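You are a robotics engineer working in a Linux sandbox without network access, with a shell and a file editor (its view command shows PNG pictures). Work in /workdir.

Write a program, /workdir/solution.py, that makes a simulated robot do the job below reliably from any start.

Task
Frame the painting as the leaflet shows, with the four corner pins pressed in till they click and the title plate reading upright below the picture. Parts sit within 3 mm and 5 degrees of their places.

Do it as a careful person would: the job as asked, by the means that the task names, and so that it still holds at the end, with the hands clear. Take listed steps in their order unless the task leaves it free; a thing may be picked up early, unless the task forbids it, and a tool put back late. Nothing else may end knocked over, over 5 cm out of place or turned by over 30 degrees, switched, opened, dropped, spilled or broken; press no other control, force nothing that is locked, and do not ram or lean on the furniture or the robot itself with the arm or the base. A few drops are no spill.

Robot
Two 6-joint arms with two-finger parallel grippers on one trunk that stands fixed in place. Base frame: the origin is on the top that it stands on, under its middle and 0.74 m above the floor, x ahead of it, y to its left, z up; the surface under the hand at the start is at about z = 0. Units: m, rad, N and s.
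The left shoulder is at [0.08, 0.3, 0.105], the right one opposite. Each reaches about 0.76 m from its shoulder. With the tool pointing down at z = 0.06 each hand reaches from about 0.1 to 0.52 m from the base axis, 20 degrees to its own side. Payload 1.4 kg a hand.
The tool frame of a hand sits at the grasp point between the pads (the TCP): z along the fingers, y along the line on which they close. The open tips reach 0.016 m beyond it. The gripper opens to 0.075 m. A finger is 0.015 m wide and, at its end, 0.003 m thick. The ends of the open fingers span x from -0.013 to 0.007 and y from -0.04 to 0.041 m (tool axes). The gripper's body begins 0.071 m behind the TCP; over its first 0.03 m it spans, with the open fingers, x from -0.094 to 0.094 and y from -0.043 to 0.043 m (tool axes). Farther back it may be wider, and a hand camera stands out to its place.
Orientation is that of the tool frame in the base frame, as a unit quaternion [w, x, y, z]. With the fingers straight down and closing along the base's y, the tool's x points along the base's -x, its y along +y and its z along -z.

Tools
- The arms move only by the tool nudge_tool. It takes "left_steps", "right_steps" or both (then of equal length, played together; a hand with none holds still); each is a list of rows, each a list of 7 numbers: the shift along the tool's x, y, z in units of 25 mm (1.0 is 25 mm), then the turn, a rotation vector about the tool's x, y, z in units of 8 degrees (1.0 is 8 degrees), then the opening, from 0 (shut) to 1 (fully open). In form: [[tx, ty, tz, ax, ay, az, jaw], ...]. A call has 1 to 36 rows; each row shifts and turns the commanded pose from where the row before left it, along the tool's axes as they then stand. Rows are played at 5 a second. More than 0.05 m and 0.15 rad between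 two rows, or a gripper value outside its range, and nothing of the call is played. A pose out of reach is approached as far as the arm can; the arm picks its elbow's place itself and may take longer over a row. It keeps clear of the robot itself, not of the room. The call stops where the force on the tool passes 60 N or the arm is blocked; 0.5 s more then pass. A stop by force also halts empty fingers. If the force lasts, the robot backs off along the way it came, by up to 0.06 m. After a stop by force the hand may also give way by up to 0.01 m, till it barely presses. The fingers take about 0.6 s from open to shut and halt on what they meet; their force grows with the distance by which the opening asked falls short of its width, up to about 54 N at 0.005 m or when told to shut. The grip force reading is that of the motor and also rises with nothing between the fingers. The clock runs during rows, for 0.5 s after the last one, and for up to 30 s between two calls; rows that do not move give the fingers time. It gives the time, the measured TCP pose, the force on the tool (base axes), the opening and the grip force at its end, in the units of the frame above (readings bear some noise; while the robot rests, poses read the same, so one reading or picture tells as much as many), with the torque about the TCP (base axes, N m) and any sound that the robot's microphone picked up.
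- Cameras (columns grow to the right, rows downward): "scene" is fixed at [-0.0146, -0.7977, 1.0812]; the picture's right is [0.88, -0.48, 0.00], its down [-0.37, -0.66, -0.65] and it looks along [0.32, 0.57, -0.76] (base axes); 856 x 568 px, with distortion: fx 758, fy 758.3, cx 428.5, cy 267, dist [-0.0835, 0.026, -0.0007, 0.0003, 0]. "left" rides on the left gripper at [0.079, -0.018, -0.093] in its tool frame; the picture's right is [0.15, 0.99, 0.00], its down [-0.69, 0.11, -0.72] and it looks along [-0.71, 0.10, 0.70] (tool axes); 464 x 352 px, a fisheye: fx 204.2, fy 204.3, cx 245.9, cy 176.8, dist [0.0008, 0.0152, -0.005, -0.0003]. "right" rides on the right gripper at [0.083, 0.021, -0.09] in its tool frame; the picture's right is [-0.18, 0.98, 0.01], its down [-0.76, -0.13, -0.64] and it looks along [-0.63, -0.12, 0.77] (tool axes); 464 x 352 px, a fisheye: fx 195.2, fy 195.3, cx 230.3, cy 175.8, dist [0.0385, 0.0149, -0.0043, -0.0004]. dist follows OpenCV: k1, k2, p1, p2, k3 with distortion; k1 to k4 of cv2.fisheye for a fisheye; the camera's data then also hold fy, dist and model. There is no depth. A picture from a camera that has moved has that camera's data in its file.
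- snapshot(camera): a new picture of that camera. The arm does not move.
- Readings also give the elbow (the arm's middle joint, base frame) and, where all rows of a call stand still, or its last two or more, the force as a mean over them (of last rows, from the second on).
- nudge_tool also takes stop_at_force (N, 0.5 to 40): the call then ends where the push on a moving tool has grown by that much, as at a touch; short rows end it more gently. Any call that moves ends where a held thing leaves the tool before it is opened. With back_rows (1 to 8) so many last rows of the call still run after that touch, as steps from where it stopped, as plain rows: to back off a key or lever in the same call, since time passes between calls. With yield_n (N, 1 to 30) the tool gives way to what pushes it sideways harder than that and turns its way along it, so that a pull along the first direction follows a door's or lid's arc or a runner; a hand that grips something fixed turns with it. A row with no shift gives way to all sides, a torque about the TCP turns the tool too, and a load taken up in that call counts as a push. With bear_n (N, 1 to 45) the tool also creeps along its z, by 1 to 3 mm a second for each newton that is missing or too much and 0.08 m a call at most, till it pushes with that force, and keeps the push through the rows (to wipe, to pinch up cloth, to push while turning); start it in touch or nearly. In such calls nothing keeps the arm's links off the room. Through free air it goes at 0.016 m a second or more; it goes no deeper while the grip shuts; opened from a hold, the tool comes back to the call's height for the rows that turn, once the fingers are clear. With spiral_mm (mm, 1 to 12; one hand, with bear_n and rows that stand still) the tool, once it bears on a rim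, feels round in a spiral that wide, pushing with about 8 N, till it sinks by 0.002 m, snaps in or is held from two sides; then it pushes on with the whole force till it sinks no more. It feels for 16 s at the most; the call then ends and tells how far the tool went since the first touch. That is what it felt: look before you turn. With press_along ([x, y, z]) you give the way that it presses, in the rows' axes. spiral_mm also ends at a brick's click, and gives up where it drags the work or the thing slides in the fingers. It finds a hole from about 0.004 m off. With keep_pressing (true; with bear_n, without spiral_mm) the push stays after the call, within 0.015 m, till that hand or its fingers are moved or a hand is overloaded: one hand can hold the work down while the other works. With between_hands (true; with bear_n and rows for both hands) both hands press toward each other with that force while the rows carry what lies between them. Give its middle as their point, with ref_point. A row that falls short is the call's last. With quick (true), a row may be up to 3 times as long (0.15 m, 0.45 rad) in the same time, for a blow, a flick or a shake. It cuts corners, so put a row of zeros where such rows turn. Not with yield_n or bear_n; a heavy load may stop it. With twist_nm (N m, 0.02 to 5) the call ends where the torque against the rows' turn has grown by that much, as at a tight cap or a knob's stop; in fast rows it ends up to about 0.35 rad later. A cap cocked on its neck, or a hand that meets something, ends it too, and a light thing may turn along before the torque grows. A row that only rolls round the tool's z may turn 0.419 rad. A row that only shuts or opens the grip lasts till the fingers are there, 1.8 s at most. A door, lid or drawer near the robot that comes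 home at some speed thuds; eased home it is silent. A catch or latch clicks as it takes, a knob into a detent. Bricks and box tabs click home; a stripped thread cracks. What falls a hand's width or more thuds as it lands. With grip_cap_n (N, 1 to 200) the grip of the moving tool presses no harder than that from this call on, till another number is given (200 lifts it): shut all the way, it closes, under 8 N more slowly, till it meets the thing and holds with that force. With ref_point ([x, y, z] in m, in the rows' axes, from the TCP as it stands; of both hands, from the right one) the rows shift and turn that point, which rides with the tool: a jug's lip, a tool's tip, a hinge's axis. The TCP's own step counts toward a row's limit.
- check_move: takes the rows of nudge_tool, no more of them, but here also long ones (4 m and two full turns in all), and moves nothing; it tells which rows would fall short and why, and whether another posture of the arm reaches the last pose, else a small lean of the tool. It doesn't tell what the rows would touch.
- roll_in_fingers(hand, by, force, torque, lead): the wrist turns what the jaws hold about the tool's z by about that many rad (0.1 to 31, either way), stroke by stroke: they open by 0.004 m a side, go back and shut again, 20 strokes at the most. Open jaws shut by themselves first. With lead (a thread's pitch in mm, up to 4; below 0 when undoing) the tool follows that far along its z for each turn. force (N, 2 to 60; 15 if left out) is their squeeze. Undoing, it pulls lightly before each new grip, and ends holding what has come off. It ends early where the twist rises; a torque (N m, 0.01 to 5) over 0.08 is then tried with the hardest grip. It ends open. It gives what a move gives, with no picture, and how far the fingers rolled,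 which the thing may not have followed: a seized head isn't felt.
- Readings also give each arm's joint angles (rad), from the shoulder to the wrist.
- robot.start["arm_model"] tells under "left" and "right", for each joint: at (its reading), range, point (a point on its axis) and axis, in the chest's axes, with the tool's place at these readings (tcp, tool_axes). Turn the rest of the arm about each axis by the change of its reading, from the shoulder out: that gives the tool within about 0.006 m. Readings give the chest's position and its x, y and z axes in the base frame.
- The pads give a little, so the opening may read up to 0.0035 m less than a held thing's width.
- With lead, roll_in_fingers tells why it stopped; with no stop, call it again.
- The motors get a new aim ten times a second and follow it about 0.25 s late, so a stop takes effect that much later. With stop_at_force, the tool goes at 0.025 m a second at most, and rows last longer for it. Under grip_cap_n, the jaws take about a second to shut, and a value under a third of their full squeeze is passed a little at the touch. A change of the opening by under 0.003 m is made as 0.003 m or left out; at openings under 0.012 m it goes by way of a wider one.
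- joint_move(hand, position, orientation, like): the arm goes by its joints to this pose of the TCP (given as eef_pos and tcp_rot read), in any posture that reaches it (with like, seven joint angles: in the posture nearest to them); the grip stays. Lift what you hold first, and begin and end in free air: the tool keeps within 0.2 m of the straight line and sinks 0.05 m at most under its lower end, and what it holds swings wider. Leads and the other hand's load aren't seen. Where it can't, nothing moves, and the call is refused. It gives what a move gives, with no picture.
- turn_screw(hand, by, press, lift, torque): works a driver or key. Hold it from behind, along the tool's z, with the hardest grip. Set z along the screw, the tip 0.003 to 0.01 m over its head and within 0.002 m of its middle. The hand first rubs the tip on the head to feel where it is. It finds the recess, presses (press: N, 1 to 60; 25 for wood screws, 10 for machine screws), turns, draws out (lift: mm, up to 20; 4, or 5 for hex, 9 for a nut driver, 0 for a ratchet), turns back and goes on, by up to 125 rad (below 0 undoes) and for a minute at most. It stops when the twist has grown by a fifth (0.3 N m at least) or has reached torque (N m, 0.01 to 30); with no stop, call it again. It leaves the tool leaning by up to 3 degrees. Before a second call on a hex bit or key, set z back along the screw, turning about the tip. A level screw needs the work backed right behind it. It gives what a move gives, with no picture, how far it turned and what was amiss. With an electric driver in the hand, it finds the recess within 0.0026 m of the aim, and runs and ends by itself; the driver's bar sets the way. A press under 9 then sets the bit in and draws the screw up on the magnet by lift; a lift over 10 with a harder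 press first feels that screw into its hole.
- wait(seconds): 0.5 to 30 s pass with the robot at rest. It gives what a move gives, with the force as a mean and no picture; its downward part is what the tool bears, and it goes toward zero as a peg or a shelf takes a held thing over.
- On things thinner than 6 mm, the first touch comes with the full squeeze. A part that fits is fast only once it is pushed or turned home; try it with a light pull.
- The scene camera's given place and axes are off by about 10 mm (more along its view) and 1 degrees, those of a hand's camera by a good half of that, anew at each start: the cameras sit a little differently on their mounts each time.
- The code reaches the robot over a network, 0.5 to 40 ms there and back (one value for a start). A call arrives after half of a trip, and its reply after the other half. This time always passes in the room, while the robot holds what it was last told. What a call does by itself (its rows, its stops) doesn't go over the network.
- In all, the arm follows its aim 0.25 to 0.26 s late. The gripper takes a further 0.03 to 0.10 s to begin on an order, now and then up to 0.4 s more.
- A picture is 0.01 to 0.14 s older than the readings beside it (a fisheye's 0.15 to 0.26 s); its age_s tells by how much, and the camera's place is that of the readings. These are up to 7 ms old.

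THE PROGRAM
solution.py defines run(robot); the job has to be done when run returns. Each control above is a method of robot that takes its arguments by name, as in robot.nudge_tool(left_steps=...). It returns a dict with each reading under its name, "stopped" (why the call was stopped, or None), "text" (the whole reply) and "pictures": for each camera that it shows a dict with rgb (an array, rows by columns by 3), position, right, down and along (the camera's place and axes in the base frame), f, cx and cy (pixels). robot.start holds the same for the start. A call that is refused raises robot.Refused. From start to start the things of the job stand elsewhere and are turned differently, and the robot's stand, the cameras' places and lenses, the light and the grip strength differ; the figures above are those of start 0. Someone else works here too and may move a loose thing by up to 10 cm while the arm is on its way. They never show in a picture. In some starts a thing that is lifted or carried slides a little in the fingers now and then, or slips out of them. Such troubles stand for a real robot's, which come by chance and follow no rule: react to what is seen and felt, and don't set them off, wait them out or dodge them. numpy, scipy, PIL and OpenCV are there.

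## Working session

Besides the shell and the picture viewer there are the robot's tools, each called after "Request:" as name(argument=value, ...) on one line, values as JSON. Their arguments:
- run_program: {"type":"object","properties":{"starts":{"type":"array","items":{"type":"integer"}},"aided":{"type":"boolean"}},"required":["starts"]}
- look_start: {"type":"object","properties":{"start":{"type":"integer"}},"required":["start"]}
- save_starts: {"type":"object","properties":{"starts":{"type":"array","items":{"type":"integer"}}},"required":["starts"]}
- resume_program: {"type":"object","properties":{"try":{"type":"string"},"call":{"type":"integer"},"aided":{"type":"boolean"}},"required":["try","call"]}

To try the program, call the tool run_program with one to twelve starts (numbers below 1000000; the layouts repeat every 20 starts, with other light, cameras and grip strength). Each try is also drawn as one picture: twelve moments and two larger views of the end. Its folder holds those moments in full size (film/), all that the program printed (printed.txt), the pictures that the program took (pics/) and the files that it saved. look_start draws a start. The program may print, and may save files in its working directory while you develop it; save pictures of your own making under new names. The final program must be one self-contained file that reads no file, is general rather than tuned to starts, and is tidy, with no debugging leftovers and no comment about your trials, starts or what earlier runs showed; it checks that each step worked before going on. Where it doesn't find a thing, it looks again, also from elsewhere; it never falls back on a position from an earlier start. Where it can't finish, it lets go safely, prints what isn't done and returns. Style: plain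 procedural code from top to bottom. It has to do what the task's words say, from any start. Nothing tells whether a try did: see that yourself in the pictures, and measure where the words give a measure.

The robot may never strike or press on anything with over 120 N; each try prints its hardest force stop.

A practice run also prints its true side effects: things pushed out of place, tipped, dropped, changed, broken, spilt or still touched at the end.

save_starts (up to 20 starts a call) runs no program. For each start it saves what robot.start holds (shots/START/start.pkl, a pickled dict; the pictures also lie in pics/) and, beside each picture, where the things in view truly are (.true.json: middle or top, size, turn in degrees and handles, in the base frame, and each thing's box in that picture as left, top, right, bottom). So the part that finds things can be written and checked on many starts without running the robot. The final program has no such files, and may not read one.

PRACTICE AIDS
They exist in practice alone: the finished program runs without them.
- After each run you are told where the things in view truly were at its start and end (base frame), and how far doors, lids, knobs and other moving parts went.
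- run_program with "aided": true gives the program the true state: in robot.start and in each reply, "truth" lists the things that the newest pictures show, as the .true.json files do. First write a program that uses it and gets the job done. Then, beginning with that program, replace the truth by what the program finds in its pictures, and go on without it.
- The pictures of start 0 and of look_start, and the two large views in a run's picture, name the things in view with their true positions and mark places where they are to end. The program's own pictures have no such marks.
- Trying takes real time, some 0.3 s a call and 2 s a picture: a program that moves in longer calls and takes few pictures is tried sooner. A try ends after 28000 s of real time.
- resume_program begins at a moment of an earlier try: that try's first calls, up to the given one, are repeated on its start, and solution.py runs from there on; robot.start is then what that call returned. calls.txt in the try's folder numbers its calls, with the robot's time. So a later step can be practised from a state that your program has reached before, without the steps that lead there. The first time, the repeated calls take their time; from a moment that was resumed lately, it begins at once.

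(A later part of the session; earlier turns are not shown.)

```bash
cd /workdir && wc -l src/* && cat src/00_head.py src/10_geometry.py src/20_room.py src/30_motion.py
```

```text
    38 src/00_head.py
   172 src/10_geometry.py
   109 src/20_room.py
   152 src/30_motion.py
   255 src/40_vision.py
   146 src/50_painting.py
   114 src/55_calibrate.py
   139 src/58_parts.py
    80 src/59_holes.py
   149 src/60_survey.py
   101 src/62_looks.py
   149 src/70_grasps.py
   218 src/72_handling.py
   184 src/80_rails.py
   219 src/84_pins.py
    46 src/90_run.py
  2271 total
"""Frame the painting: long rails, short rails, four corner pins, then the title plate."""
import math
from functools import lru_cache
from itertools import product
from types import SimpleNamespace

import cv2
import numpy as np
from scipy.spatial.distance import cdist
from scipy.spatial.transform import Rotation

DEG = np.pi / 180
UP = np.array([0.0, 0.0, 1.0])
DOWN = np.diag([-1.0, 1.0, -1.0, 1.0])
FULL_OPENING = 0.075


# The kit's sizes at scale 1 (m); the scale is measured. Heights count from the top of the painting's mount.
KIT = [("long rail", "long", 2), ("short rail", "short", 2), ("title plate", "plate", 1), ("corner pin", "pin", 4)]
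CANVAS = np.array([0.119, 0.089])
CANVAS_TOP = 0.0038
MOUNT = np.array([0.142, 0.112])
CORNER = np.array([0.132, 0.102])
BOARD = np.array([0.438, 0.164])
BOARD_TOP, TABLE_TOP = -0.009, -0.013
HOLE_RADIUS = 0.0035
SIGNS = [(-1, -1), (1, -1), (1, 1), (-1, 1)]
RAIL_HALF, RAIL_HEIGHT, NOTCH_HALF, OVERHANG, INLAY = 0.012, 0.018, 0.0125, 0.028, 0.0086
HEAD = [(0.0081, 0.0), (0.0081, 0.0098), (0.0063, 0.0129)]
SHAFT = [(0.0026, 0.0), (0.0026, -0.0212), (0.0015, -0.0224)]
PLATE, TITLE = np.array([0.035, 0.008, 0.008]), "FAR TREES"
PEG, PEG_PLACE, PEG_HOLE = [(0.0022, 0.0), (0.0022, -0.008), (0.0015, -0.009)], 0.024, 0.0027
FIXTURES = [((-0.142, -0.112, -0.02), (0.142, 0.112, 0.0)), ((-0.119, -0.089, -0.02), (0.119, 0.089, CANVAS_TOP)),
            ((-0.424, -0.012, -0.02), (-0.35, 0.012, 0.005)), ((0.36, -0.121, -0.02), (0.394, 0.121, 0.021))]
# A finger's sections: distance behind the tip, near and far edge along the hand's x, thickness.
FINGER_SECTIONS = [(0.0, 0.005, -0.005, 0.003), (0.003, 0.007, -0.008, 0.003), (0.008, 0.007, -0.012, 0.005),
                   (0.014, 0.007, -0.017, 0.006), (0.022, 0.007, -0.023, 0.008), (0.034, 0.007, -0.033, 0.012),
                   (0.05, 0.007, -0.05, 0.019), (0.07, 0.007, -0.085, 0.025), (0.085, 0.007, -0.093, 0.025)]
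# ---------------------------------------------------------------- poses and cameras

def rot(vector):
    return cv2.Rodrigues(np.asarray(vector, float))[0]


def rotvec(matrix):
    return Rotation.from_matrix(matrix[:3, :3]).as_rotvec()


def frame(place=(0, 0, 0), axes=None):
    pose = np.eye(4)
    pose[:3, 3] = place
    if axes is not None:
        pose[:3, :3] = axes
    return pose


def turn(x=0.0, y=0.0, z=0.0):
    return frame(axes=rot([x, y, z]))


def flat(x, y, z, yaw):
    return frame((x, y, z), rot([0, 0, yaw]))


def inv(pose):
    return frame(-pose[:3, :3].T @ pose[:3, 3], pose[:3, :3].T)


def put(pose, points):
    return np.asarray(points, float) @ pose[:3, :3].T + pose[:3, 3]


def nudged(pose, change):
    """The pose after a shift and a turn in its own axes."""
    return pose @ frame(change[:3], rot(change[3:6]))


def raised(pose, height):
    return frame((0, 0, height)) @ pose


def heading(pose):
    return np.arctan2(pose[1, 0], pose[0, 0])


def wrapped(angle, period=2 * np.pi):
    return (angle + period / 2) % period - period / 2


def norm(vectors):
    return np.linalg.norm(vectors, axis=-1)


def unit(vectors):
    return vectors / (norm(vectors)[..., None] + 1e-12)


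def within(points, half):
    return (np.abs(points[..., :2]) < half).all(-1)


def stated_pose(picture):
    """The camera's pose as the robot states it."""
    u, _, v = np.linalg.svd(np.array([picture["right"], picture["down"], picture["along"]]).T)
    return frame(picture["position"], u @ v)


def project(picture, points):
    """Pixels of points given in the camera's frame."""
    x, y, z = points[..., 0], points[..., 1], points[..., 2]
    k = picture["dist"]
    if picture["model"] == "fisheye":
        radius = np.hypot(x, y) + 1e-12
        angle = np.arctan2(radius, z)
        a = np.minimum(angle * angle, 2.5)
        gain = angle * (1 + a * (k[0] + a * (k[1] + a * (k[2] + a * k[3])))) / radius
        u, v = x * gain, y * gain
    else:
        x, y = x / np.maximum(z, 1e-3), y / np.maximum(z, 1e-3)
        a = np.minimum(x * x + y * y, 1.5)
        gain = 1 + a * (k[0] + a * (k[1] + a * k[4]))
        u = x * gain + 2 * k[2] * x * y + k[3] * (a + 2 * x * x)
        v = y * gain + k[2] * (a + 2 * y * y) + 2 * k[3] * x * y
    return np.stack([picture["cx"] + picture["f"] * u, picture["cy"] + picture["fy"] * v], -1)


def rays(picture, pixels):
    """Unit directions of pixels in the camera's frame."""
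    pixels = np.asarray(pixels, float)
    lens = np.array([[picture["f"], 0, picture["cx"]], [0, picture["fy"], picture["cy"]], [0, 0, 1]])
    undistort = cv2.fisheye.undistortPoints if picture["model"] == "fisheye" else cv2.undistortPoints
    plain = undistort(pixels.reshape(-1, 1, 2), lens, np.asarray(picture["dist"], float)).reshape(-1, 2)
    return unit(np.c_[plain, np.ones(len(plain))]).reshape(pixels.shape[:-1] + (3,))


# ---------------------------------------------------------------- arm kinematics
# Joints here are: swing, shoulder, elbow, wrist pitch, wrist side tilt and roll.

USED_JOINTS = [0, 1, 3, 4, 5, 6]


def make_arm(start, name):
    """Link lengths and joint ranges of one arm, from the robot's own model."""
    model = start["arm_model"][name]
    point = np.array(model["point"])[USED_JOINTS] + start["chest position"]
    axis = np.array(model["axis"])[USED_JOINTS]
    tool = frame(np.add(model["tcp"], start["chest position"]), np.array(model["tool_axes"]).T)
    wrist = point[4] + axis[4] * ((point[5] - point[4]) @ axis[4])
    ahead = np.cross(axis[1], UP)
    hand_ahead = axis[4] * np.sign(axis[4] @ ahead)
    hand_up = np.cross(hand_ahead, axis[1])
    arm = SimpleNamespace(
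        name=name, side=np.sign(point[0][1]), base=np.r_[point[0][:2], point[1][2]],
        shoulder=(point[1] - point[0]) @ ahead, upper=norm(point[2] - point[1]), fore=norm(point[3] - point[2]),
        drop=np.array([(wrist - point[3]) @ hand_ahead, 0, (wrist - point[3]) @ hand_up]),
        wrist=put(inv(tool), wrist), offset=np.zeros(6), stand=frame(), tip=frame((0, 0, 0.0155)), mount=None,
        aim=read_pose(start, name), jaw=start[name + "_opening"], held=None, cast=np.ones(3), snags=[])
    arm.sense = np.sign([axis[0][2], 1, axis[2] @ axis[1], axis[3] @ axis[1], axis[4] @ hand_ahead, -axis[5] @ tool[:3, 2]])
    arm.zero = joints_of(arm, tool) - arm.sense * np.array(model["at"])[USED_JOINTS]
    arm.low, arm.high = arm.zero + np.sort(arm.sense * np.array(model["range"])[USED_JOINTS].T, axis=0)
    return arm


def read_pose(reply, name):
    w, x, y, z = reply[name + "_tcp_rot"]
    return frame(reply[name + "_eef_pos"], Rotation.from_quat([x, y, z, w]).as_matrix())


def joints_of(arm, tool):
    """Joint angles for a pose of the TCP; the elbow is straight where the pose is too far off."""
    x, y, z = put(tool, arm.wrist) - arm.base
    swing = math.atan2(y, x)
    axes = rot([0, 0, -swing]) @ tool[:3, :3] @ DOWN[:3, :3]
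    pitch = math.atan2(axes[0, 2], axes[2, 2])
    side = -math.asin(min(1.0, max(-1.0, axes[1, 2])))
    roll = math.atan2(axes[1, 0], axes[1, 1])
    out, _, up = np.array([math.hypot(x, y) - arm.shoulder, 0, z]) - rot([0, pitch, 0]) @ arm.drop
    bend = (out ** 2 + up ** 2 - arm.upper ** 2 - arm.fore ** 2) / (2 * arm.upper * arm.fore)
    elbow = math.acos(min(1.0, max(-1.0, bend)))
    shoulder = math.atan2(out, up) - math.atan2(arm.fore * math.sin(elbow), arm.upper + arm.fore * math.cos(elbow))
    return np.array([swing, shoulder, elbow, pitch - shoulder - elbow, side, roll])


def links_of(arm, joints):
    """Shoulder, elbow, wrist pitch joint and wrist centre."""
    swing, shoulder, elbow, wrist = joints[:4]
    steps = [[arm.shoulder, 0, 0], [arm.upper * math.sin(shoulder), 0, arm.upper * math.cos(shoulder)],
             [arm.fore * math.sin(shoulder + elbow), 0, arm.fore * math.cos(shoulder + elbow)],
             rot([0, shoulder + elbow + wrist, 0]) @ arm.drop]
    return np.cumsum(steps, axis=0) @ rot([0, 0, swing]).T + arm.base


def tool_of(arm, joints):
    axes = (rot([0, 0, joints[0]]) @ rot([0, joints[1] + joints[2] + joints[3], 0])
            @ rot([joints[4], 0, 0]) @ rot([0, 0, joints[5]]) @ DOWN[:3, :3])
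    return frame(links_of(arm, joints)[3] - axes @ arm.wrist, axes)


def hand_of(arm, joints):
    """Where the fingertips truly are when the motors read these joints."""
    return arm.stand @ tool_of(arm, joints + arm.offset) @ arm.tip


def joints_for(arm, hand):
    return joints_of(arm, inv(arm.stand) @ hand @ inv(arm.tip)) - arm.offset


def slack(arm, joints):
    """How far the nearest joint is from its end, the elbow from being stretched, or the arm from where it once got stuck (rad)."""
    return min((joints - arm.low).min(), (arm.high - joints).min(), joints[2] - 0.3, *(norm(joints - snag) - 0.2 for snag in arm.snags))
# ---------------------------------------------------------------- keeping clear of things

def block(pose, low, high):
    """An obstacle: a box between two corners given in the pose's frame."""
    low, high = np.array(low, float), np.array(high, float)
    return inv(pose @ frame((low + high) / 2)), (high - low) / 2


def distance_to(obstacle, points):
    over = np.abs(put(obstacle[0], points)) - obstacle[1]
    return norm(np.maximum(over, 0)) + np.minimum(over.max(-1), 0)


def gap(balls, obstacles):
    """The least room between balls (x, y, z, radius) and obstacles."""
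    return min([(distance_to(o, balls[:, :3]) - balls[:, 3]).min() for o in obstacles], default=1.0)


def moved(pose, balls):
    return np.c_[put(pose, balls[:, :3]), balls[:, 3]]


@lru_cache
def hand_balls(opening):
    """Fingers and gripper body as balls in the hand's frame, whose origin lies between the fingertips."""
    balls = []
    for back, near, far, thick in FINGER_SECTIONS:
        for x, side in product(np.linspace(near - thick / 2, far + thick / 2, 4), (-1, 1)):
            balls.append([x, side * (opening + thick) / 2, -max(back, thick / 2, -1.1 * x), thick / 2])
    balls += [[x, y, -0.105, 0.014] for x in (-0.005, -0.043, -0.081) for y in (-0.03, 0.0, 0.03)]
    balls += [[-0.044, 0, -back, 0.032] for back in (0.13, 0.17)]
    return np.array(balls)


def hand_shape(arm, opening):
    camera = put(arm.mount, (0, 0, -0.016))
    stalk = np.linspace(camera, [-0.044, 0, -0.135], 5)[1:4]
    return np.vstack([hand_balls(round(opening, 3)), np.c_[stalk, [0.008] * 3], np.r_[camera, 0.017]])


def link_balls(arm, joints):
    shoulder, elbow, pitch, wrist = put(arm.stand, links_of(arm, joints + arm.offset))
    motor = wrist + 0.045 * rot([0, 0, joints[0]]) @ rot([0, joints[1:4].sum(), 0])[:, 0]
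    centres = np.vstack([np.linspace(shoulder, elbow, 6), np.linspace(elbow, pitch, 6)[1:], wrist, motor])
    return np.c_[centres, np.full(len(centres), 0.04)]


def leaflet(job):
    return block(job.board @ frame((0, 0.17, TABLE_TOP)) @ turn(x=-35 * DEG), (-0.211, 0, 0), (0.211, 0.025, 0.33))


def furniture(job):
    """What stands about and has to be given a wide berth: leaflet, wall, shelves, the robot's mast and the arms' feet."""
    things = [leaflet(job),
              block(flat(*job.board[:3, 3], -np.pi / 2), (-2, 0.37, -1), (2, 1, 1)),
              block(job.board, (-1, -0.3, -1), (-0.62, 1, 1)),
              block(frame(), (-0.2, -0.085, -0.1), (0.085, 0.085, 0.9))]
    return things + [block(frame(arm.base), (-0.085, -0.075, -0.2), (0.077, 0.075, 0.02)) for arm in job.arms]


def fixtures(job):
    """The painting and the two holder blocks on the board."""
    return [block(pose, np.multiply(low, job.scale), np.multiply(high, job.scale))
            for pose, (low, high) in zip([job.painting] * 2 + [job.board] * 2, FIXTURES)]


def floors(job):
    return [block(job.board, np.r_[-BOARD, -0.1] * job.scale, np.r_[BOARD, BOARD_TOP] * job.scale),
            block(job.board, (-2, -2, -0.5), (2, 2, TABLE_TOP * job.scale))]


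def clutter(job, but=None):
    """Fixtures, a margin over the canvas, and all parts that lie somewhere."""
    lying = [part for part in job.parts if part is not but and part.pose is not None and part.grip is None]
    canvas = block(job.painting, np.r_[-CANVAS, 0] * job.scale, np.r_[CANVAS, CANVAS_TOP + 0.0018] * job.scale)
    return fixtures(job) + [canvas] + [block(part.pose, low * job.scale, high * job.scale)
                                       for part in lying for low, high in part.boxes]


def part_balls(job, part):
    """A part as balls in its own frame."""
    balls = []
    for low, high in part.boxes:
        radius = np.sort(high - low)[1] / 2
        inset = np.minimum(radius, (high - low) / 2)
        count = 2 + int(norm(high - low - 2 * inset) / max(radius, 0.006))
        balls += [[*centre, radius] for centre in np.linspace(low + inset, high - inset, count)]
    return np.array(balls) * job.scale


def other(job, arm):
    return job.arms[arm is job.arms[0]]


def elbow_room(job, arm, joints, opening, load=None, alone=False):
    """The room that the arm and its load have from the furniture and from the robot itself."""
    shape = hand_shape(arm, opening) if load is None else np.vstack([hand_shape(arm, opening), load])
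    hand, links = moved(hand_of(arm, joints), shape), link_balls(arm, joints)
    mate = other(job, arm)
    theirs = np.vstack([link_balls(mate, mate.joints), moved(hand_now(mate), hand_shape(mate, mate.jaw)[::-3])])
    mine = np.vstack([hand, links[4:]])
    apart = [(cdist(a[:, :3], b[:, :3]) - a[:, 3, None] - b[:, 3]).min() for a, b in ((mine, theirs), (hand, links[:6]))]
    return min(gap(mine, furniture(job)), 1.0 if alone else apart[0] - 0.015, apart[1] - 0.022)


def load_of(job, arm):
    return None if arm.held is None else moved(arm.held.grip, part_balls(job, arm.held))


# ---------------------------------------------------------------- moving

SETTLING_ROWS = 2


class Trouble(Exception):
    """A step did not work out."""


def hand_now(arm):
    return hand_of(arm, arm.joints)


def take_readings(job, reply):
    job.clicks += any(sound in str(reply.get("heard")) for sound in ("snap", "click"))
    for arm in job.arms:
        arm.joints = arm.zero + arm.sense * np.array(reply[arm.name + "_joint angles"])[USED_JOINTS]
        arm.opening = reply[arm.name + "_opening"]
        arm.force = np.array(reply.get(arm.name + "_mean force", reply[arm.name + "_wrist_force"]))


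def play(job, arm, path, jaw=None, **options):
    """Command a list of postures, one a row, and let the arm come to rest. Returns the reply, with "cut" set if it ended early."""
    arm.jaw = min(max(arm.jaw if jaw is None else jaw, 0.0), FULL_OPENING)
    rows = []
    for joints in [*path] + [path[-1]] * SETTLING_ROWS:
        goal = tool_of(arm, joints)
        shift, spin = (goal - arm.aim)[:3, 3], rotvec(inv(arm.aim) @ goal)
        count = 1 + int(max(norm(shift) / 0.045, norm(spin) / 0.14))
        for i in range(count):
            axes = arm.aim[:3, :3] @ rot(spin * i / count)
            rows.append(np.r_[shift @ axes / count / 0.025, spin / count / (8 * DEG), arm.jaw / FULL_OPENING].tolist())
        arm.aim = goal
    for first in range(0, len(rows), 36):
        reply = job.robot.nudge_tool(**{arm.name + "_steps": rows[first:first + 36]}, **options)
        take_readings(job, reply)
        reply["cut"] = bool(reply["stopped"]) or "out of reach" in reply["text"]
        if reply["cut"] or "bear_n" in options:
            arm.aim = tool_of(arm, arm.joints)
            break
    return reply


def aimed(arm):
    return joints_of(arm, arm.aim)


def set_jaw(job, arm, opening, **options):
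    play(job, arm, [aimed(arm)], opening, **options)


def line(arm, start, goal, step=0.012):
    """Postures along a straight line between two poses of the hand."""
    spin = rotvec(inv(start) @ goal)
    count = 1 + int(max(norm((goal - start)[:3, 3]), 0.15 * norm(spin)) / step)
    return [joints_for(arm, frame(start[:3, 3] * (1 - t) + goal[:3, 3] * t, start[:3, :3] @ rot(spin * t)))
            for t in np.linspace(0, 1, count + 1)[1:]]


def glide(job, arm, goal, step=0.012, **options):
    """Move the hand in a straight line from where it truly is, allowing for the lag by which it trails its command."""
    lag = aimed(arm) - arm.joints
    return play(job, arm, [joints + lag for joints in line(arm, hand_now(arm), goal, step)], **options)


def shift(job, arm, by, step=0.012, **options):
    """Move the hand's command by a vector without turning it."""
    start = hand_of(arm, aimed(arm))
    return play(job, arm, line(arm, start, frame(by) @ start, step), **options)


def steer(job, arm, point, target, tolerance, tries):
    """Bring a point of the hand to a target in free air, by the readings. Tells whether it got there."""
    for attempt in range(tries + 1):
        miss = target - put(hand_now(arm), point)
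        if norm(miss * [1, 1, 0.7]) < tolerance:
            return True
        if attempt == tries or attempt and arm.force[2] > 12:
            return False
        shift(job, arm, miss * (0.5 if attempt else 0.8), 0.006)


def swing(arm, start, goal, arch):
    """Postures eased from one to another, with the shoulder lifting the hand by an arch on the way."""
    a, b = tool_of(arm, start), tool_of(arm, goal)
    turning = max(norm(rotvec(inv(a) @ b)), np.abs(goal - start).max(), 2 * arch)
    count = 2 + int(max(norm((a - b)[:3, 3]) / 0.028, turning / 0.09))
    t = (1 - np.cos(np.linspace(0, np.pi, count + 1)[1:, None])) / 2
    path = start + (goal - start) * t
    path[:, 1] -= arch * 2 * np.sqrt(t * (1 - t))[:, 0]
    return list(np.clip(path, arm.low + 0.02, arm.high - 0.02))


def is_free(job, arm, path):
    """Whether a path keeps a safe distance from everything; near its ends, as much as they do."""
    load, things = load_of(job, arm), clutter(job) + floors(job)
    opening = max(arm.jaw, arm.opening)
    shape = hand_shape(arm, opening) if load is None else np.vstack([hand_shape(arm, opening), load])

    def room(joints):
        return np.array([gap(moved(hand_of(arm, joints), shape), things), elbow_room(job, arm, joints, opening, load)])

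    ends = [(joints, room(joints) - 0.004) for joints in (path[0], path[-1])]
    return all((room(joints) >= np.min([[0.025] * 2] + [had + 0.03 * np.abs(joints - end).max() for end, had in ends], axis=0)).all()
               for joints in path[2::4] + path[::4] + path[1::2])


def posture(arm, bearing, radius, height, lean=0.0, roll=0.0):
    """Joints that put the fingertips at a bearing and radius from the arm's foot, leaning outward."""
    return joints_for(arm, flat(*arm.base[:2], height, bearing) @ frame((radius, 0, 0)) @ turn(y=-lean) @ turn(z=roll) @ DOWN)


def find_way(job, arm, goal):
    """A path through free air to a posture, or None."""
    start = aimed(arm)
    for attempt in range(150):
        stops = [start, goal]
        for share in ([], [0.5], [0.0, 1.0])[(attempt > 3) + (attempt > 50)]:
            near = start + (goal - start) * share
            via = posture(arm, near[0], *job.dice.uniform([0.25, 0.1, 0.1], [0.42, 0.18, 0.4]), near[5])
            stops.insert(-1, np.clip(via + job.dice.normal(size=6) * [0.25, 0, 0, 0, 0.2, 0.6], arm.low + 0.05, arm.high - 0.05))
        path = [joints for a, b in zip(stops, stops[1:]) for joints in swing(arm, a, b, 0.1 * (attempt % 4))]
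        if is_free(job, arm, [start] + path):
            return path + [goal]
    return None


def follow(job, arm, path, jaw=None):
    """Go along a path. The fingers close on the way, or open at its end as far as there is room."""
    if path is None:
        raise Trouble(f"the {arm.name} arm has no free way")
    jaw = arm.jaw if jaw is None else jaw
    reply = play(job, arm, path, min(jaw, arm.jaw))
    if reply["cut"]:
        if not reply["stopped"]:
            arm.snags.append(path[-1])
        raise Trouble(f"the {arm.name} arm was held up: {reply['stopped'] or 'out of reach'}")
    for opening in np.arange(jaw, arm.jaw + 0.003, -0.01):
        if elbow_room(job, arm, arm.joints, opening, alone=True) > 0:
            return set_jaw(job, arm, opening)


def travel(job, arm, goal, jaw=None):
    follow(job, arm, find_way(job, arm, goal), jaw)


def park(job, arm):
    goal = posture(arm, arm.side * 25 * DEG, 0.27, 0.16, 0.25)
    if np.abs(goal - arm.joints).max() > 0.05:
        travel(job, arm, goal)
```

```bash
cd /workdir && cat src/55_calibrate.py src/40_vision.py
```

```text
# ---------------------------------------------------------------- getting to know the arms

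def study_postures(job, arm, picture, count):
    """Postures, as unlike each other as may be, from which the hand's camera sees most of the canvas."""
    rng = np.random.default_rng(0)
    border = put(job.painting, canvas_outline(job.scale, WARMER)(UP)[:, :3])
    blank = SimpleNamespace(picture=picture, clear=cv2.erode(hand_mask(arm, picture, FULL_OPENING), np.ones((21, 21)), borderValue=0))
    options = []
    for _ in range(2500):
        place = job.painting[:3, 3] + rng.uniform([-0.15, -0.35, 0.08], [0.1, 0.35, 0.17])
        bearing = math.atan2(*(place - arm.base)[1::-1])
        lean, side, roll = rng.uniform([-0.15, -0.5, -1.6], [0.6, 0.5, 1.6])
        hand = flat(*place, bearing) @ turn(y=-lean) @ turn(x=side) @ turn(z=roll) @ DOWN
        joints = joints_for(arm, hand)
        if slack(arm, joints) > 0.08:
            blank.pose = hand @ arm.mount
            options.append((in_sight(blank, border).mean() - 1.5 * norm(blank.pose[:3, 3] - job.painting[:3, 3]), joints))
    options.sort(key=lambda option: -option[0])
    options = np.array([joints for _, joints in options[:70] if elbow_room(job, arm, joints, FULL_OPENING) > 0.04])
    chosen = [options[0]]
    while len(chosen) < count:
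        chosen.append(options[cdist(options * [2, 2, 1, 2, 2, 1], np.multiply(chosen, [2, 2, 1, 2, 2, 1])).min(1).argmax()])
    return sorted(chosen, key=lambda joints: joints[5])


def stand_of(arm, errors):
    """How an arm stands, given its joint offsets and a small shift and tilt. It reads about true at its rest pose."""
    rest = joints_of(arm, frame((0.4, 0.3 * arm.side, 0.13)) @ DOWN)
    shift = (tool_of(arm, rest) - tool_of(arm, rest + errors[:6]))[:3, 3] + errors[6:9]
    return frame(arm.base + shift, rot([*errors[9:11], 0])) @ frame(-arm.base)


def fit_arms(job, views):
    """Fit the arms' errors, the camera mounts and the painting's place and scale to what the views saw of the painting."""
    seen = [inv(job.painting) @ view.pose for view in views]
    leeway = np.r_[np.array([0.5, 0.5, 0.7, 3, 2, 3]) * DEG, [0.002] * 3, [0.3 * DEG] * 2, [0.005] * 3, [0.6 * DEG] * 3]

    def unpack(x):
        return flat(*(job.painting[:3, 3] + x[:3]), heading(job.painting) + x[3]), job.scale + x[4], dict(left=x[5:22], right=x[22:])

    def camera(painting, scale, local):
        return painting @ frame(local[:3, 3] * scale / job.scale, local[:3, :3])

    def residuals(x):
        painting, scale, own = unpack(x)
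        stands = {arm.name: stand_of(arm, own[arm.name]) for arm in job.arms}
        misses = []
        for view, local in zip(views, seen):
            arm, errors = view.arm, own[view.arm.name]
            reckoned = nudged(stands[arm.name] @ tool_of(arm, view.joints + errors[:6]) @ arm.stated_mount, errors[11:])
            off = inv(reckoned) @ camera(painting, scale, local)
            misses.append(np.r_[off[:3, 3] / 0.001, rotvec(off) / (0.25 * DEG)])
        return np.concatenate(misses), np.r_[(painting[2, 3] - 0.012) / 0.01, (scale - 0.97) / 0.03, x[5:] / np.tile(leeway, 2)]

    x, _ = solve(residuals, 39, 6)
    job.misfit = residuals(x)[0].reshape(-1, 6)
    painting, scale, own = unpack(x)
    for view, local in zip(views, seen):
        view.pose = camera(painting, scale, local)
    job.painting, job.board, job.scale = painting, painting, scale
    for arm in job.arms:
        arm.offset, arm.stand = own[arm.name][:6], stand_of(arm, own[arm.name])
        arm.mount = inv(arm.tip) @ nudged(arm.stated_mount, own[arm.name][11:])


def balance_colours(job, views):
    """From now on, the hands' pictures show the board as grey."""
    board = grid(BOARD * job.scale, 0.005).reshape(-1, 3)
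    board = put(job.painting, board[~within(board, MOUNT + 0.01)] + UP * BOARD_TOP)
    for arm in job.arms:
        log = np.vstack([sample(view.log, pixels(view, board))[in_sight(view, board)] for view in views if view.arm is arm])
        arm.cast = np.exp(np.median(log - log.mean(1, keepdims=True), axis=0))


def calibrate(job):
    """Look at the painting from many postures to learn where the hands and their cameras truly are."""
    views = []
    for arm in job.arms:
        park(job, other(job, arm))
        for joints in study_postures(job, arm, arm.lens, 10):
            travel(job, arm, joints, FULL_OPENING)
            view = look(job, arm.name)
            guess, _ = spot_painting(view, job.painting, job.scale, 0.06, np.arange(-10, 11, 2) * DEG)
            pose = painting_by_edges(job, view, guess)
            if pose is not None:
                view.pose = job.painting @ inv(pose) @ view.pose
                views.append(view)
                fit_arms(job, views)
        own = [view for view in views if view.arm is arm]
        if len(own) < 4:
            raise Trouble(f"the {arm.name} camera could not make out the painting")
    for _ in range(2):
        learn_canvas(job, views)
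        for view in views:
            anchor(job, view)
    learn_canvas(job, views)
    fit_arms(job, views)
    balance_colours(job, views)
    return views


def make_job(robot):
    job = SimpleNamespace(robot=robot, arms=[make_arm(robot.start, name) for name in ("left", "right")], holds={}, clicks=0,
                          parts=[make_part(name, kind) for name, kind, count in KIT for _ in range(count)],
                          painting=flat(0.38, 0, 0.01, -np.pi / 2), scale=0.97, dice=np.random.default_rng(0))
    job.board = job.painting
    take_readings(job, robot.start)
    for arm in job.arms:
        arm.lens = robot.start["pictures"][arm.name]
        arm.stated_mount = inv(arm.aim) @ stated_pose(arm.lens)
        arm.mount = inv(arm.tip) @ arm.stated_mount
    return job


# ---------------------------------------------------------------- pictures

def make_view(job, name, picture):
    """A picture with the best known pose of its camera, and the part of it that the robot leaves clear."""
    arm = next((arm for arm in job.arms if arm.name == name), None)
    rgb = np.float32(picture["rgb"] / (1 if arm is None else arm.cast))
    view = SimpleNamespace(picture=picture, rgb=rgb, log=np.log(rgb + 10), arm=arm, pose=stated_pose(picture))
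    if arm is None:
        view.clear = np.ones(rgb.shape[:2], np.uint8)
    else:
        view.joints, view.pose = arm.joints, hand_now(arm) @ arm.mount
        view.clear = hand_mask(arm, picture, arm.opening)
    for mate in job.arms:
        if mate is not arm:
            blot(view.clear, picture, inv(view.pose) @ hand_now(mate), hand_solids(mate.opening))
            balls = np.vstack([link_balls(mate, mate.joints), moved(hand_now(mate), hand_shape(mate, 0)[-6:])])
            blot(view.clear, picture, inv(view.pose), [ball[:3] + ball[3] * np.array(list(product((-0.8, 0.8), repeat=3))) for ball in balls])
    view.clear[:2] = view.clear[-2:] = view.clear[:, :2] = view.clear[:, -2:] = 0
    return view


def hand_solids(opening):
    """The gripper as convex pieces, each given by its corners."""
    solids = [list(product((0.007, -0.093), (y, y + 0.025), (-0.083, -0.13))) for y in (-0.05, -0.025, 0, 0.025)]
    for side, pair in product((-1, 1), zip(FINGER_SECTIONS, FINGER_SECTIONS[1:])):
        solids.append([(x, side * (opening / 2 + y), -back) for back, near, far, thick in pair
                       for x in (near, far) for y in (0, thick)])
    return solids


def blot(clear, picture, pose, solids):
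    for solid in solids:
        corners = put(pose, solid)
        if (unit(corners)[:, 2] > 0.3).any():
            hull = cv2.convexHull(np.int32(project(picture, corners) * 16))
            cv2.fillConvexPoly(clear, hull, 0, shift=4)
            cv2.polylines(clear, [hull], True, 0, 2, shift=4)


def hand_mask(arm, picture, opening):
    """The part of a hand camera's picture that neither the lens's rim nor the gripper hides."""
    height, width = picture["rgb"].shape[:2]
    clear = cv2.circle(np.zeros((height, width), np.uint8), (int(picture["cx"]), int(picture["cy"])), width // 2 - 10, 1, -1)
    blot(clear, picture, inv(arm.mount), hand_solids(opening))
    return clear


def look(job, name):
    return make_view(job, name, job.robot.snapshot(camera=name)["pictures"][name])


def from_above(eye, target):
    return unit(eye - target)[2]


def unblocked(eye, points, balls):
    """Which points have none of the balls between them and the eye."""
    way, centres = unit(points - eye), balls[:, :3] - eye
    along = way @ centres.T
    return ~((norm(centres) ** 2 - along ** 2 < (balls[:, 3] + 0.002) ** 2) & (along > 0) & (along < norm(points - eye)[:, None])).any(1)


def go_and_look(job, arm, points, distance, liking=from_above, height=0.06, farthest=1.5):
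    """Bring a hand's camera to where it sees the points well, the first one above all. Returns a view or None."""
    picture = arm.lens
    blank = SimpleNamespace(picture=picture, clear=cv2.erode(hand_mask(arm, picture, FULL_OPENING), np.ones((21, 21)), borderValue=0))
    bearing = math.atan2(*(points[0] - arm.base)[1::-1])
    mate, options = other(job, arm), []
    theirs = np.vstack([link_balls(mate, mate.joints), moved(hand_now(mate), hand_shape(mate, mate.opening))])
    for lean, side, roll, x, y, away in job.dice.uniform([-0.5, -1, -2, -0.7, -0.8, 0.9], [1.1, 1, 2, 0.7, 0.1, farthest], (1800, 6)):
        hand = flat(*points[0], bearing) @ turn(y=-lean) @ turn(x=side) @ turn(z=roll) @ DOWN
        hand = hand @ frame(-put(arm.mount, unit(np.array([x, y, 1])) * distance * away))
        joints = joints_for(arm, hand)
        if slack(arm, joints) > 0.08:
            blank.pose = hand @ arm.mount
            cost = 0.4 * away + 0.03 * np.abs(joints - arm.joints).max()
            seen = in_sight(blank, points) & unblocked(blank.pose[:3, 3], points, theirs)
            options.append((2 * seen.mean() + liking(blank.pose[:3, 3], points[0]) - cost, joints, hand))
    shape, things, ways = hand_shape(arm, FULL_OPENING), clutter(job), 0
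    for _, joints, hand in sorted(options, key=lambda option: -option[0]):
        balls = moved(hand, shape)
        if gap(balls, floors(job)) > height and gap(balls, things) > 0.02 and elbow_room(job, arm, joints, FULL_OPENING) > 0.025:
            path, ways = find_way(job, arm, joints), ways + 1
            if path is not None:
                follow(job, arm, path, FULL_OPENING)
                return look(job, arm.name)
            if ways == 3:
                break
    return None


def pixels(view, points):
    return project(view.picture, put(inv(view.pose), points))


def sample(image, at):
    """The image's values at any array of pixel positions."""
    count = at.size // 2
    padded = np.zeros((count // 128 + 1, 128, 2), np.float32)
    padded.reshape(-1, 2)[:count] = at.reshape(-1, 2)
    values = cv2.remap(image, padded, None, cv2.INTER_LINEAR).reshape((-1,) + image.shape[2:])
    return values[:count].reshape(at.shape[:-1] + image.shape[2:])


def in_sight(view, points):
    return sample(view.clear, pixels(view, points)) > 0


def on_plane(view, at, pose):
    """Where the rays through pixels meet the pose's x-y plane, in that pose's frame."""
    camera = inv(pose) @ view.pose
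    way = rays(view.picture, at) @ camera[:3, :3].T
    return camera[:3, 3] - way * (camera[2, 3] / np.minimum(way[..., 2:], -1e-3))


def grid(half, cell):
    """Points of a flat grid round the origin; x runs along the columns, y along the rows."""
    x, y = np.meshgrid(*[np.arange(-round(h / cell), round(h / cell) + 1) * cell for h in half])
    return np.stack([x, y, 0 * x], -1)


def blur(image, sigma):
    return cv2.GaussianBlur(np.float32(image), (0, 0), sigma)


def hues(log):
    """Redness and yellowness, which shadows leave nearly alone."""
    return np.stack([log[..., 0] - log[..., 1], log[..., 1] - log[..., 2]], -1)


def warmth(log):
    return log @ np.float32([1, -0.7, -0.3])


def brass(log):
    """Yellowness that is neither that of red wood nor that of green grass."""
    red = log[..., 0] - log[..., 1]
    return log[..., 1] - log[..., 2] - 0.8 * red + 4 * np.minimum(red + 0.04, 0)


def solve(residuals, count, steps=6):
    """Robust Gauss-Newton. residuals(x) gives (measured, prior) terms in units of their expected error."""
    x = np.zeros(count)
    for i in range(steps):
        measured, prior = residuals(x)
        both = np.r_[measured, prior]
        slope = np.stack([np.concatenate(residuals(x + 1e-6 * e)) - both for e in np.eye(count)], 1) / 1e-6
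        spread = max(1.5, 1.5 * np.median(np.abs(measured))) if len(measured) and i < steps - 2 else 1.5
        weight = np.r_[1 / (1 + (measured / spread) ** 2), np.ones(len(prior))]
        normal = slope.T @ (slope * weight[:, None])
        x = x - np.linalg.solve(normal, slope.T @ (both * weight))
    return x, normal


# ---------------------------------------------------------------- fitting outlines
# An outline is an array of rows: point, direction along the edge, direction across it and the kind of edge.

ANY_STEP, WARMER, BRIGHTER, GOLD_LINE, LESS_GOLD = range(5)


def edge(a, b, across, kind, spacing=0.004):
    a, b = np.array(a, float), np.array(b, float)
    count = max(2, int(norm(b - a) / spacing))
    points = a + (b - a) * (np.arange(count)[:, None] + 0.5) / count
    return np.c_[points, np.tile(np.r_[unit(b - a), across, kind], (count, 1))]


def rim(centre, radius, kind=BRIGHTER, count=16):
    angle = np.arange(count) * 2 * np.pi / count
    out = np.c_[np.cos(angle), np.sin(angle), 0 * angle]
    return np.c_[centre + radius * out, np.cross(UP, out), out, np.full(count, kind)]


def edge_strength(before, middle, after, level, kind):
    """How much colours sampled across an edge look like its kind. The first axis runs over the edge's points."""
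    strength = np.zeros(before.shape[:-1], np.float32)
    for which in np.unique(kind):
        rows = kind == which
        if which in (ANY_STEP, BRIGHTER):
            rise = (after[rows] - before[rows]) / (level[rows] + 10)
            strength[rows] = 0.6 * (norm(rise) / np.sqrt(3) if which == ANY_STEP else rise.mean(-1))
        elif which == GOLD_LINE:
            strength[rows] = np.log((middle[rows] + 10) / ((before[rows] + after[rows]) / 2 + 10)) @ np.float32([0, 1.5, -0.75])
        else:
            a, b = np.log(before[rows] + 10), np.log(after[rows] + 10)
            strength[rows] = 1.2 * warmth(b - a) if which == WARMER else 0.8 * (brass(a) - brass(b))
            strength[rows] += (0.25 if which == WARMER else 0.08) * abs(b - a)[..., 1]
    return strength


def edges_in(view, pose, outline):
    """The outline's points that are in sight, their kinds, their pixels and steps across them of a pixel or a millimetre."""
    outline = outline[in_sight(view, put(pose, outline[:, :3]))]
    points = outline[:, :3]
    at = pixels(view, put(pose, points))
    normal = unit(pixels(view, put(pose, points + 1e-4 * outline[:, 3:6])) - at)[:, ::-1] * [1, -1]
    normal[((pixels(view, put(pose, points + 1e-4 * outline[:, 6:9])) - at) * normal).sum(1) < 0] *= -1
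    step = np.maximum(1, 0.0008 * view.picture["f"] / norm(put(pose, points) - view.pose[:3, 3]))
    return points, outline[:, 9], at, normal * step[:, None]


def trace(view, pose, outline, reach):
    """Search the picture across each edge point. Returns points, normals, pixels found and how many were in sight."""
    points, kind, at, normal = edges_in(view, pose, outline)
    offsets = np.arange(-reach - 1.5, reach + 1.6, 0.5)
    strip = at[:, None] + offsets[:, None] * normal[:, None]
    rgb = np.mean([sample(view.rgb, strip + k * normal[:, None, ::-1] * [1, -1]) for k in (-1, 0, 1)], axis=0)
    strength = edge_strength(rgb[:, :-4], rgb[:, 2:-2], rgb[:, 4:], rgb.mean(1, keepdims=True), kind)
    best = (strength[:, 1:-1] * (1 - 0.4 * (offsets[3:-3] / reach) ** 2)).argmax(1) + 1
    before, peak, after = (strength[np.arange(len(at)), best + k] for k in (-1, 0, 1))
    found = at + normal * (offsets[best + 2] + 0.25 * (after - before) / np.maximum(2 * peak - before - after, 1e-6))[:, None]
    good = (peak > 0.03) & (peak >= before) & (peak >= after) & (sample(view.clear, found) > 0)
    return points[good], (normal / norm(normal)[:, None] ** 2)[good], found[good], len(at)


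def search(dice, views, pose, outline_for, leeway, rounds):
    """Try many poses round a guess and keep the one whose outline lies on the clearest edges. Returns it and its score."""
    total = np.zeros(6)
    for _ in range(rounds):
        changes = dice.normal(size=(250, 6)) * 10 ** dice.uniform(-1, 0.2, (250, 1)) * (dice.uniform(size=(250, 6)) < 0.4) * leeway
        changes[0] = 0
        strengths = [np.zeros((5, len(changes)))]
        for view in views:
            points, kind, _, normal = edges_in(view, pose, outline_for(put(inv(pose), view.pose[:3, 3])))
            tried = points[:, None] + changes[:, :3] + np.cross(changes[:, 3:], points[:, None])
            at = project(view.picture, np.float32(put(inv(view.pose) @ pose, tried)))
            before, middle, after = (sample(view.rgb, at + k * normal[:, None]) for k in (-1.5, 0, 1.5))
            strengths.append(np.tanh(edge_strength(before, middle, after, middle, kind) / 0.15) * sample(view.clear, at))
        scores = np.vstack(strengths).mean(0) - 0.004 * (((total + changes) / leeway) ** 2).sum(1)
        pose, total = nudged(pose, changes[scores.argmax()]), total + changes[scores.argmax()]
    return pose, scores.max()


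def fit(views, pose, outline_for, leeway, reaches, expected=None):
    """Fit a thing's pose to its edges in the views. leeway is the expected error of each of its six freedoms.

    Returns the pose and the share of the outline in sight that was found where it should be.
    """
    first = pose if expected is None else expected
    for reach in reaches:
        traces = [trace(view, pose, outline_for(put(inv(pose), view.pose[:3, 3])), reach) for view in views]

        def residuals(change):
            tried = nudged(pose, change)
            off = inv(first) @ tried
            misses = [((pixels(view, put(tried, points)) - found) * normal).sum(1)
                      for view, (points, normal, found, _) in zip(views, traces)]
            return np.concatenate(misses) / (0.15 * reach), np.r_[off[:3, 3], rotvec(off)] / leeway

        change, _ = solve(residuals, 6)
        misses = np.abs(residuals(change)[0]) * 0.15 * reach
        pose = nudged(pose, change)
    return pose, (misses < 0.8).sum() / max(20, sum(t[3] for t in traces))
```

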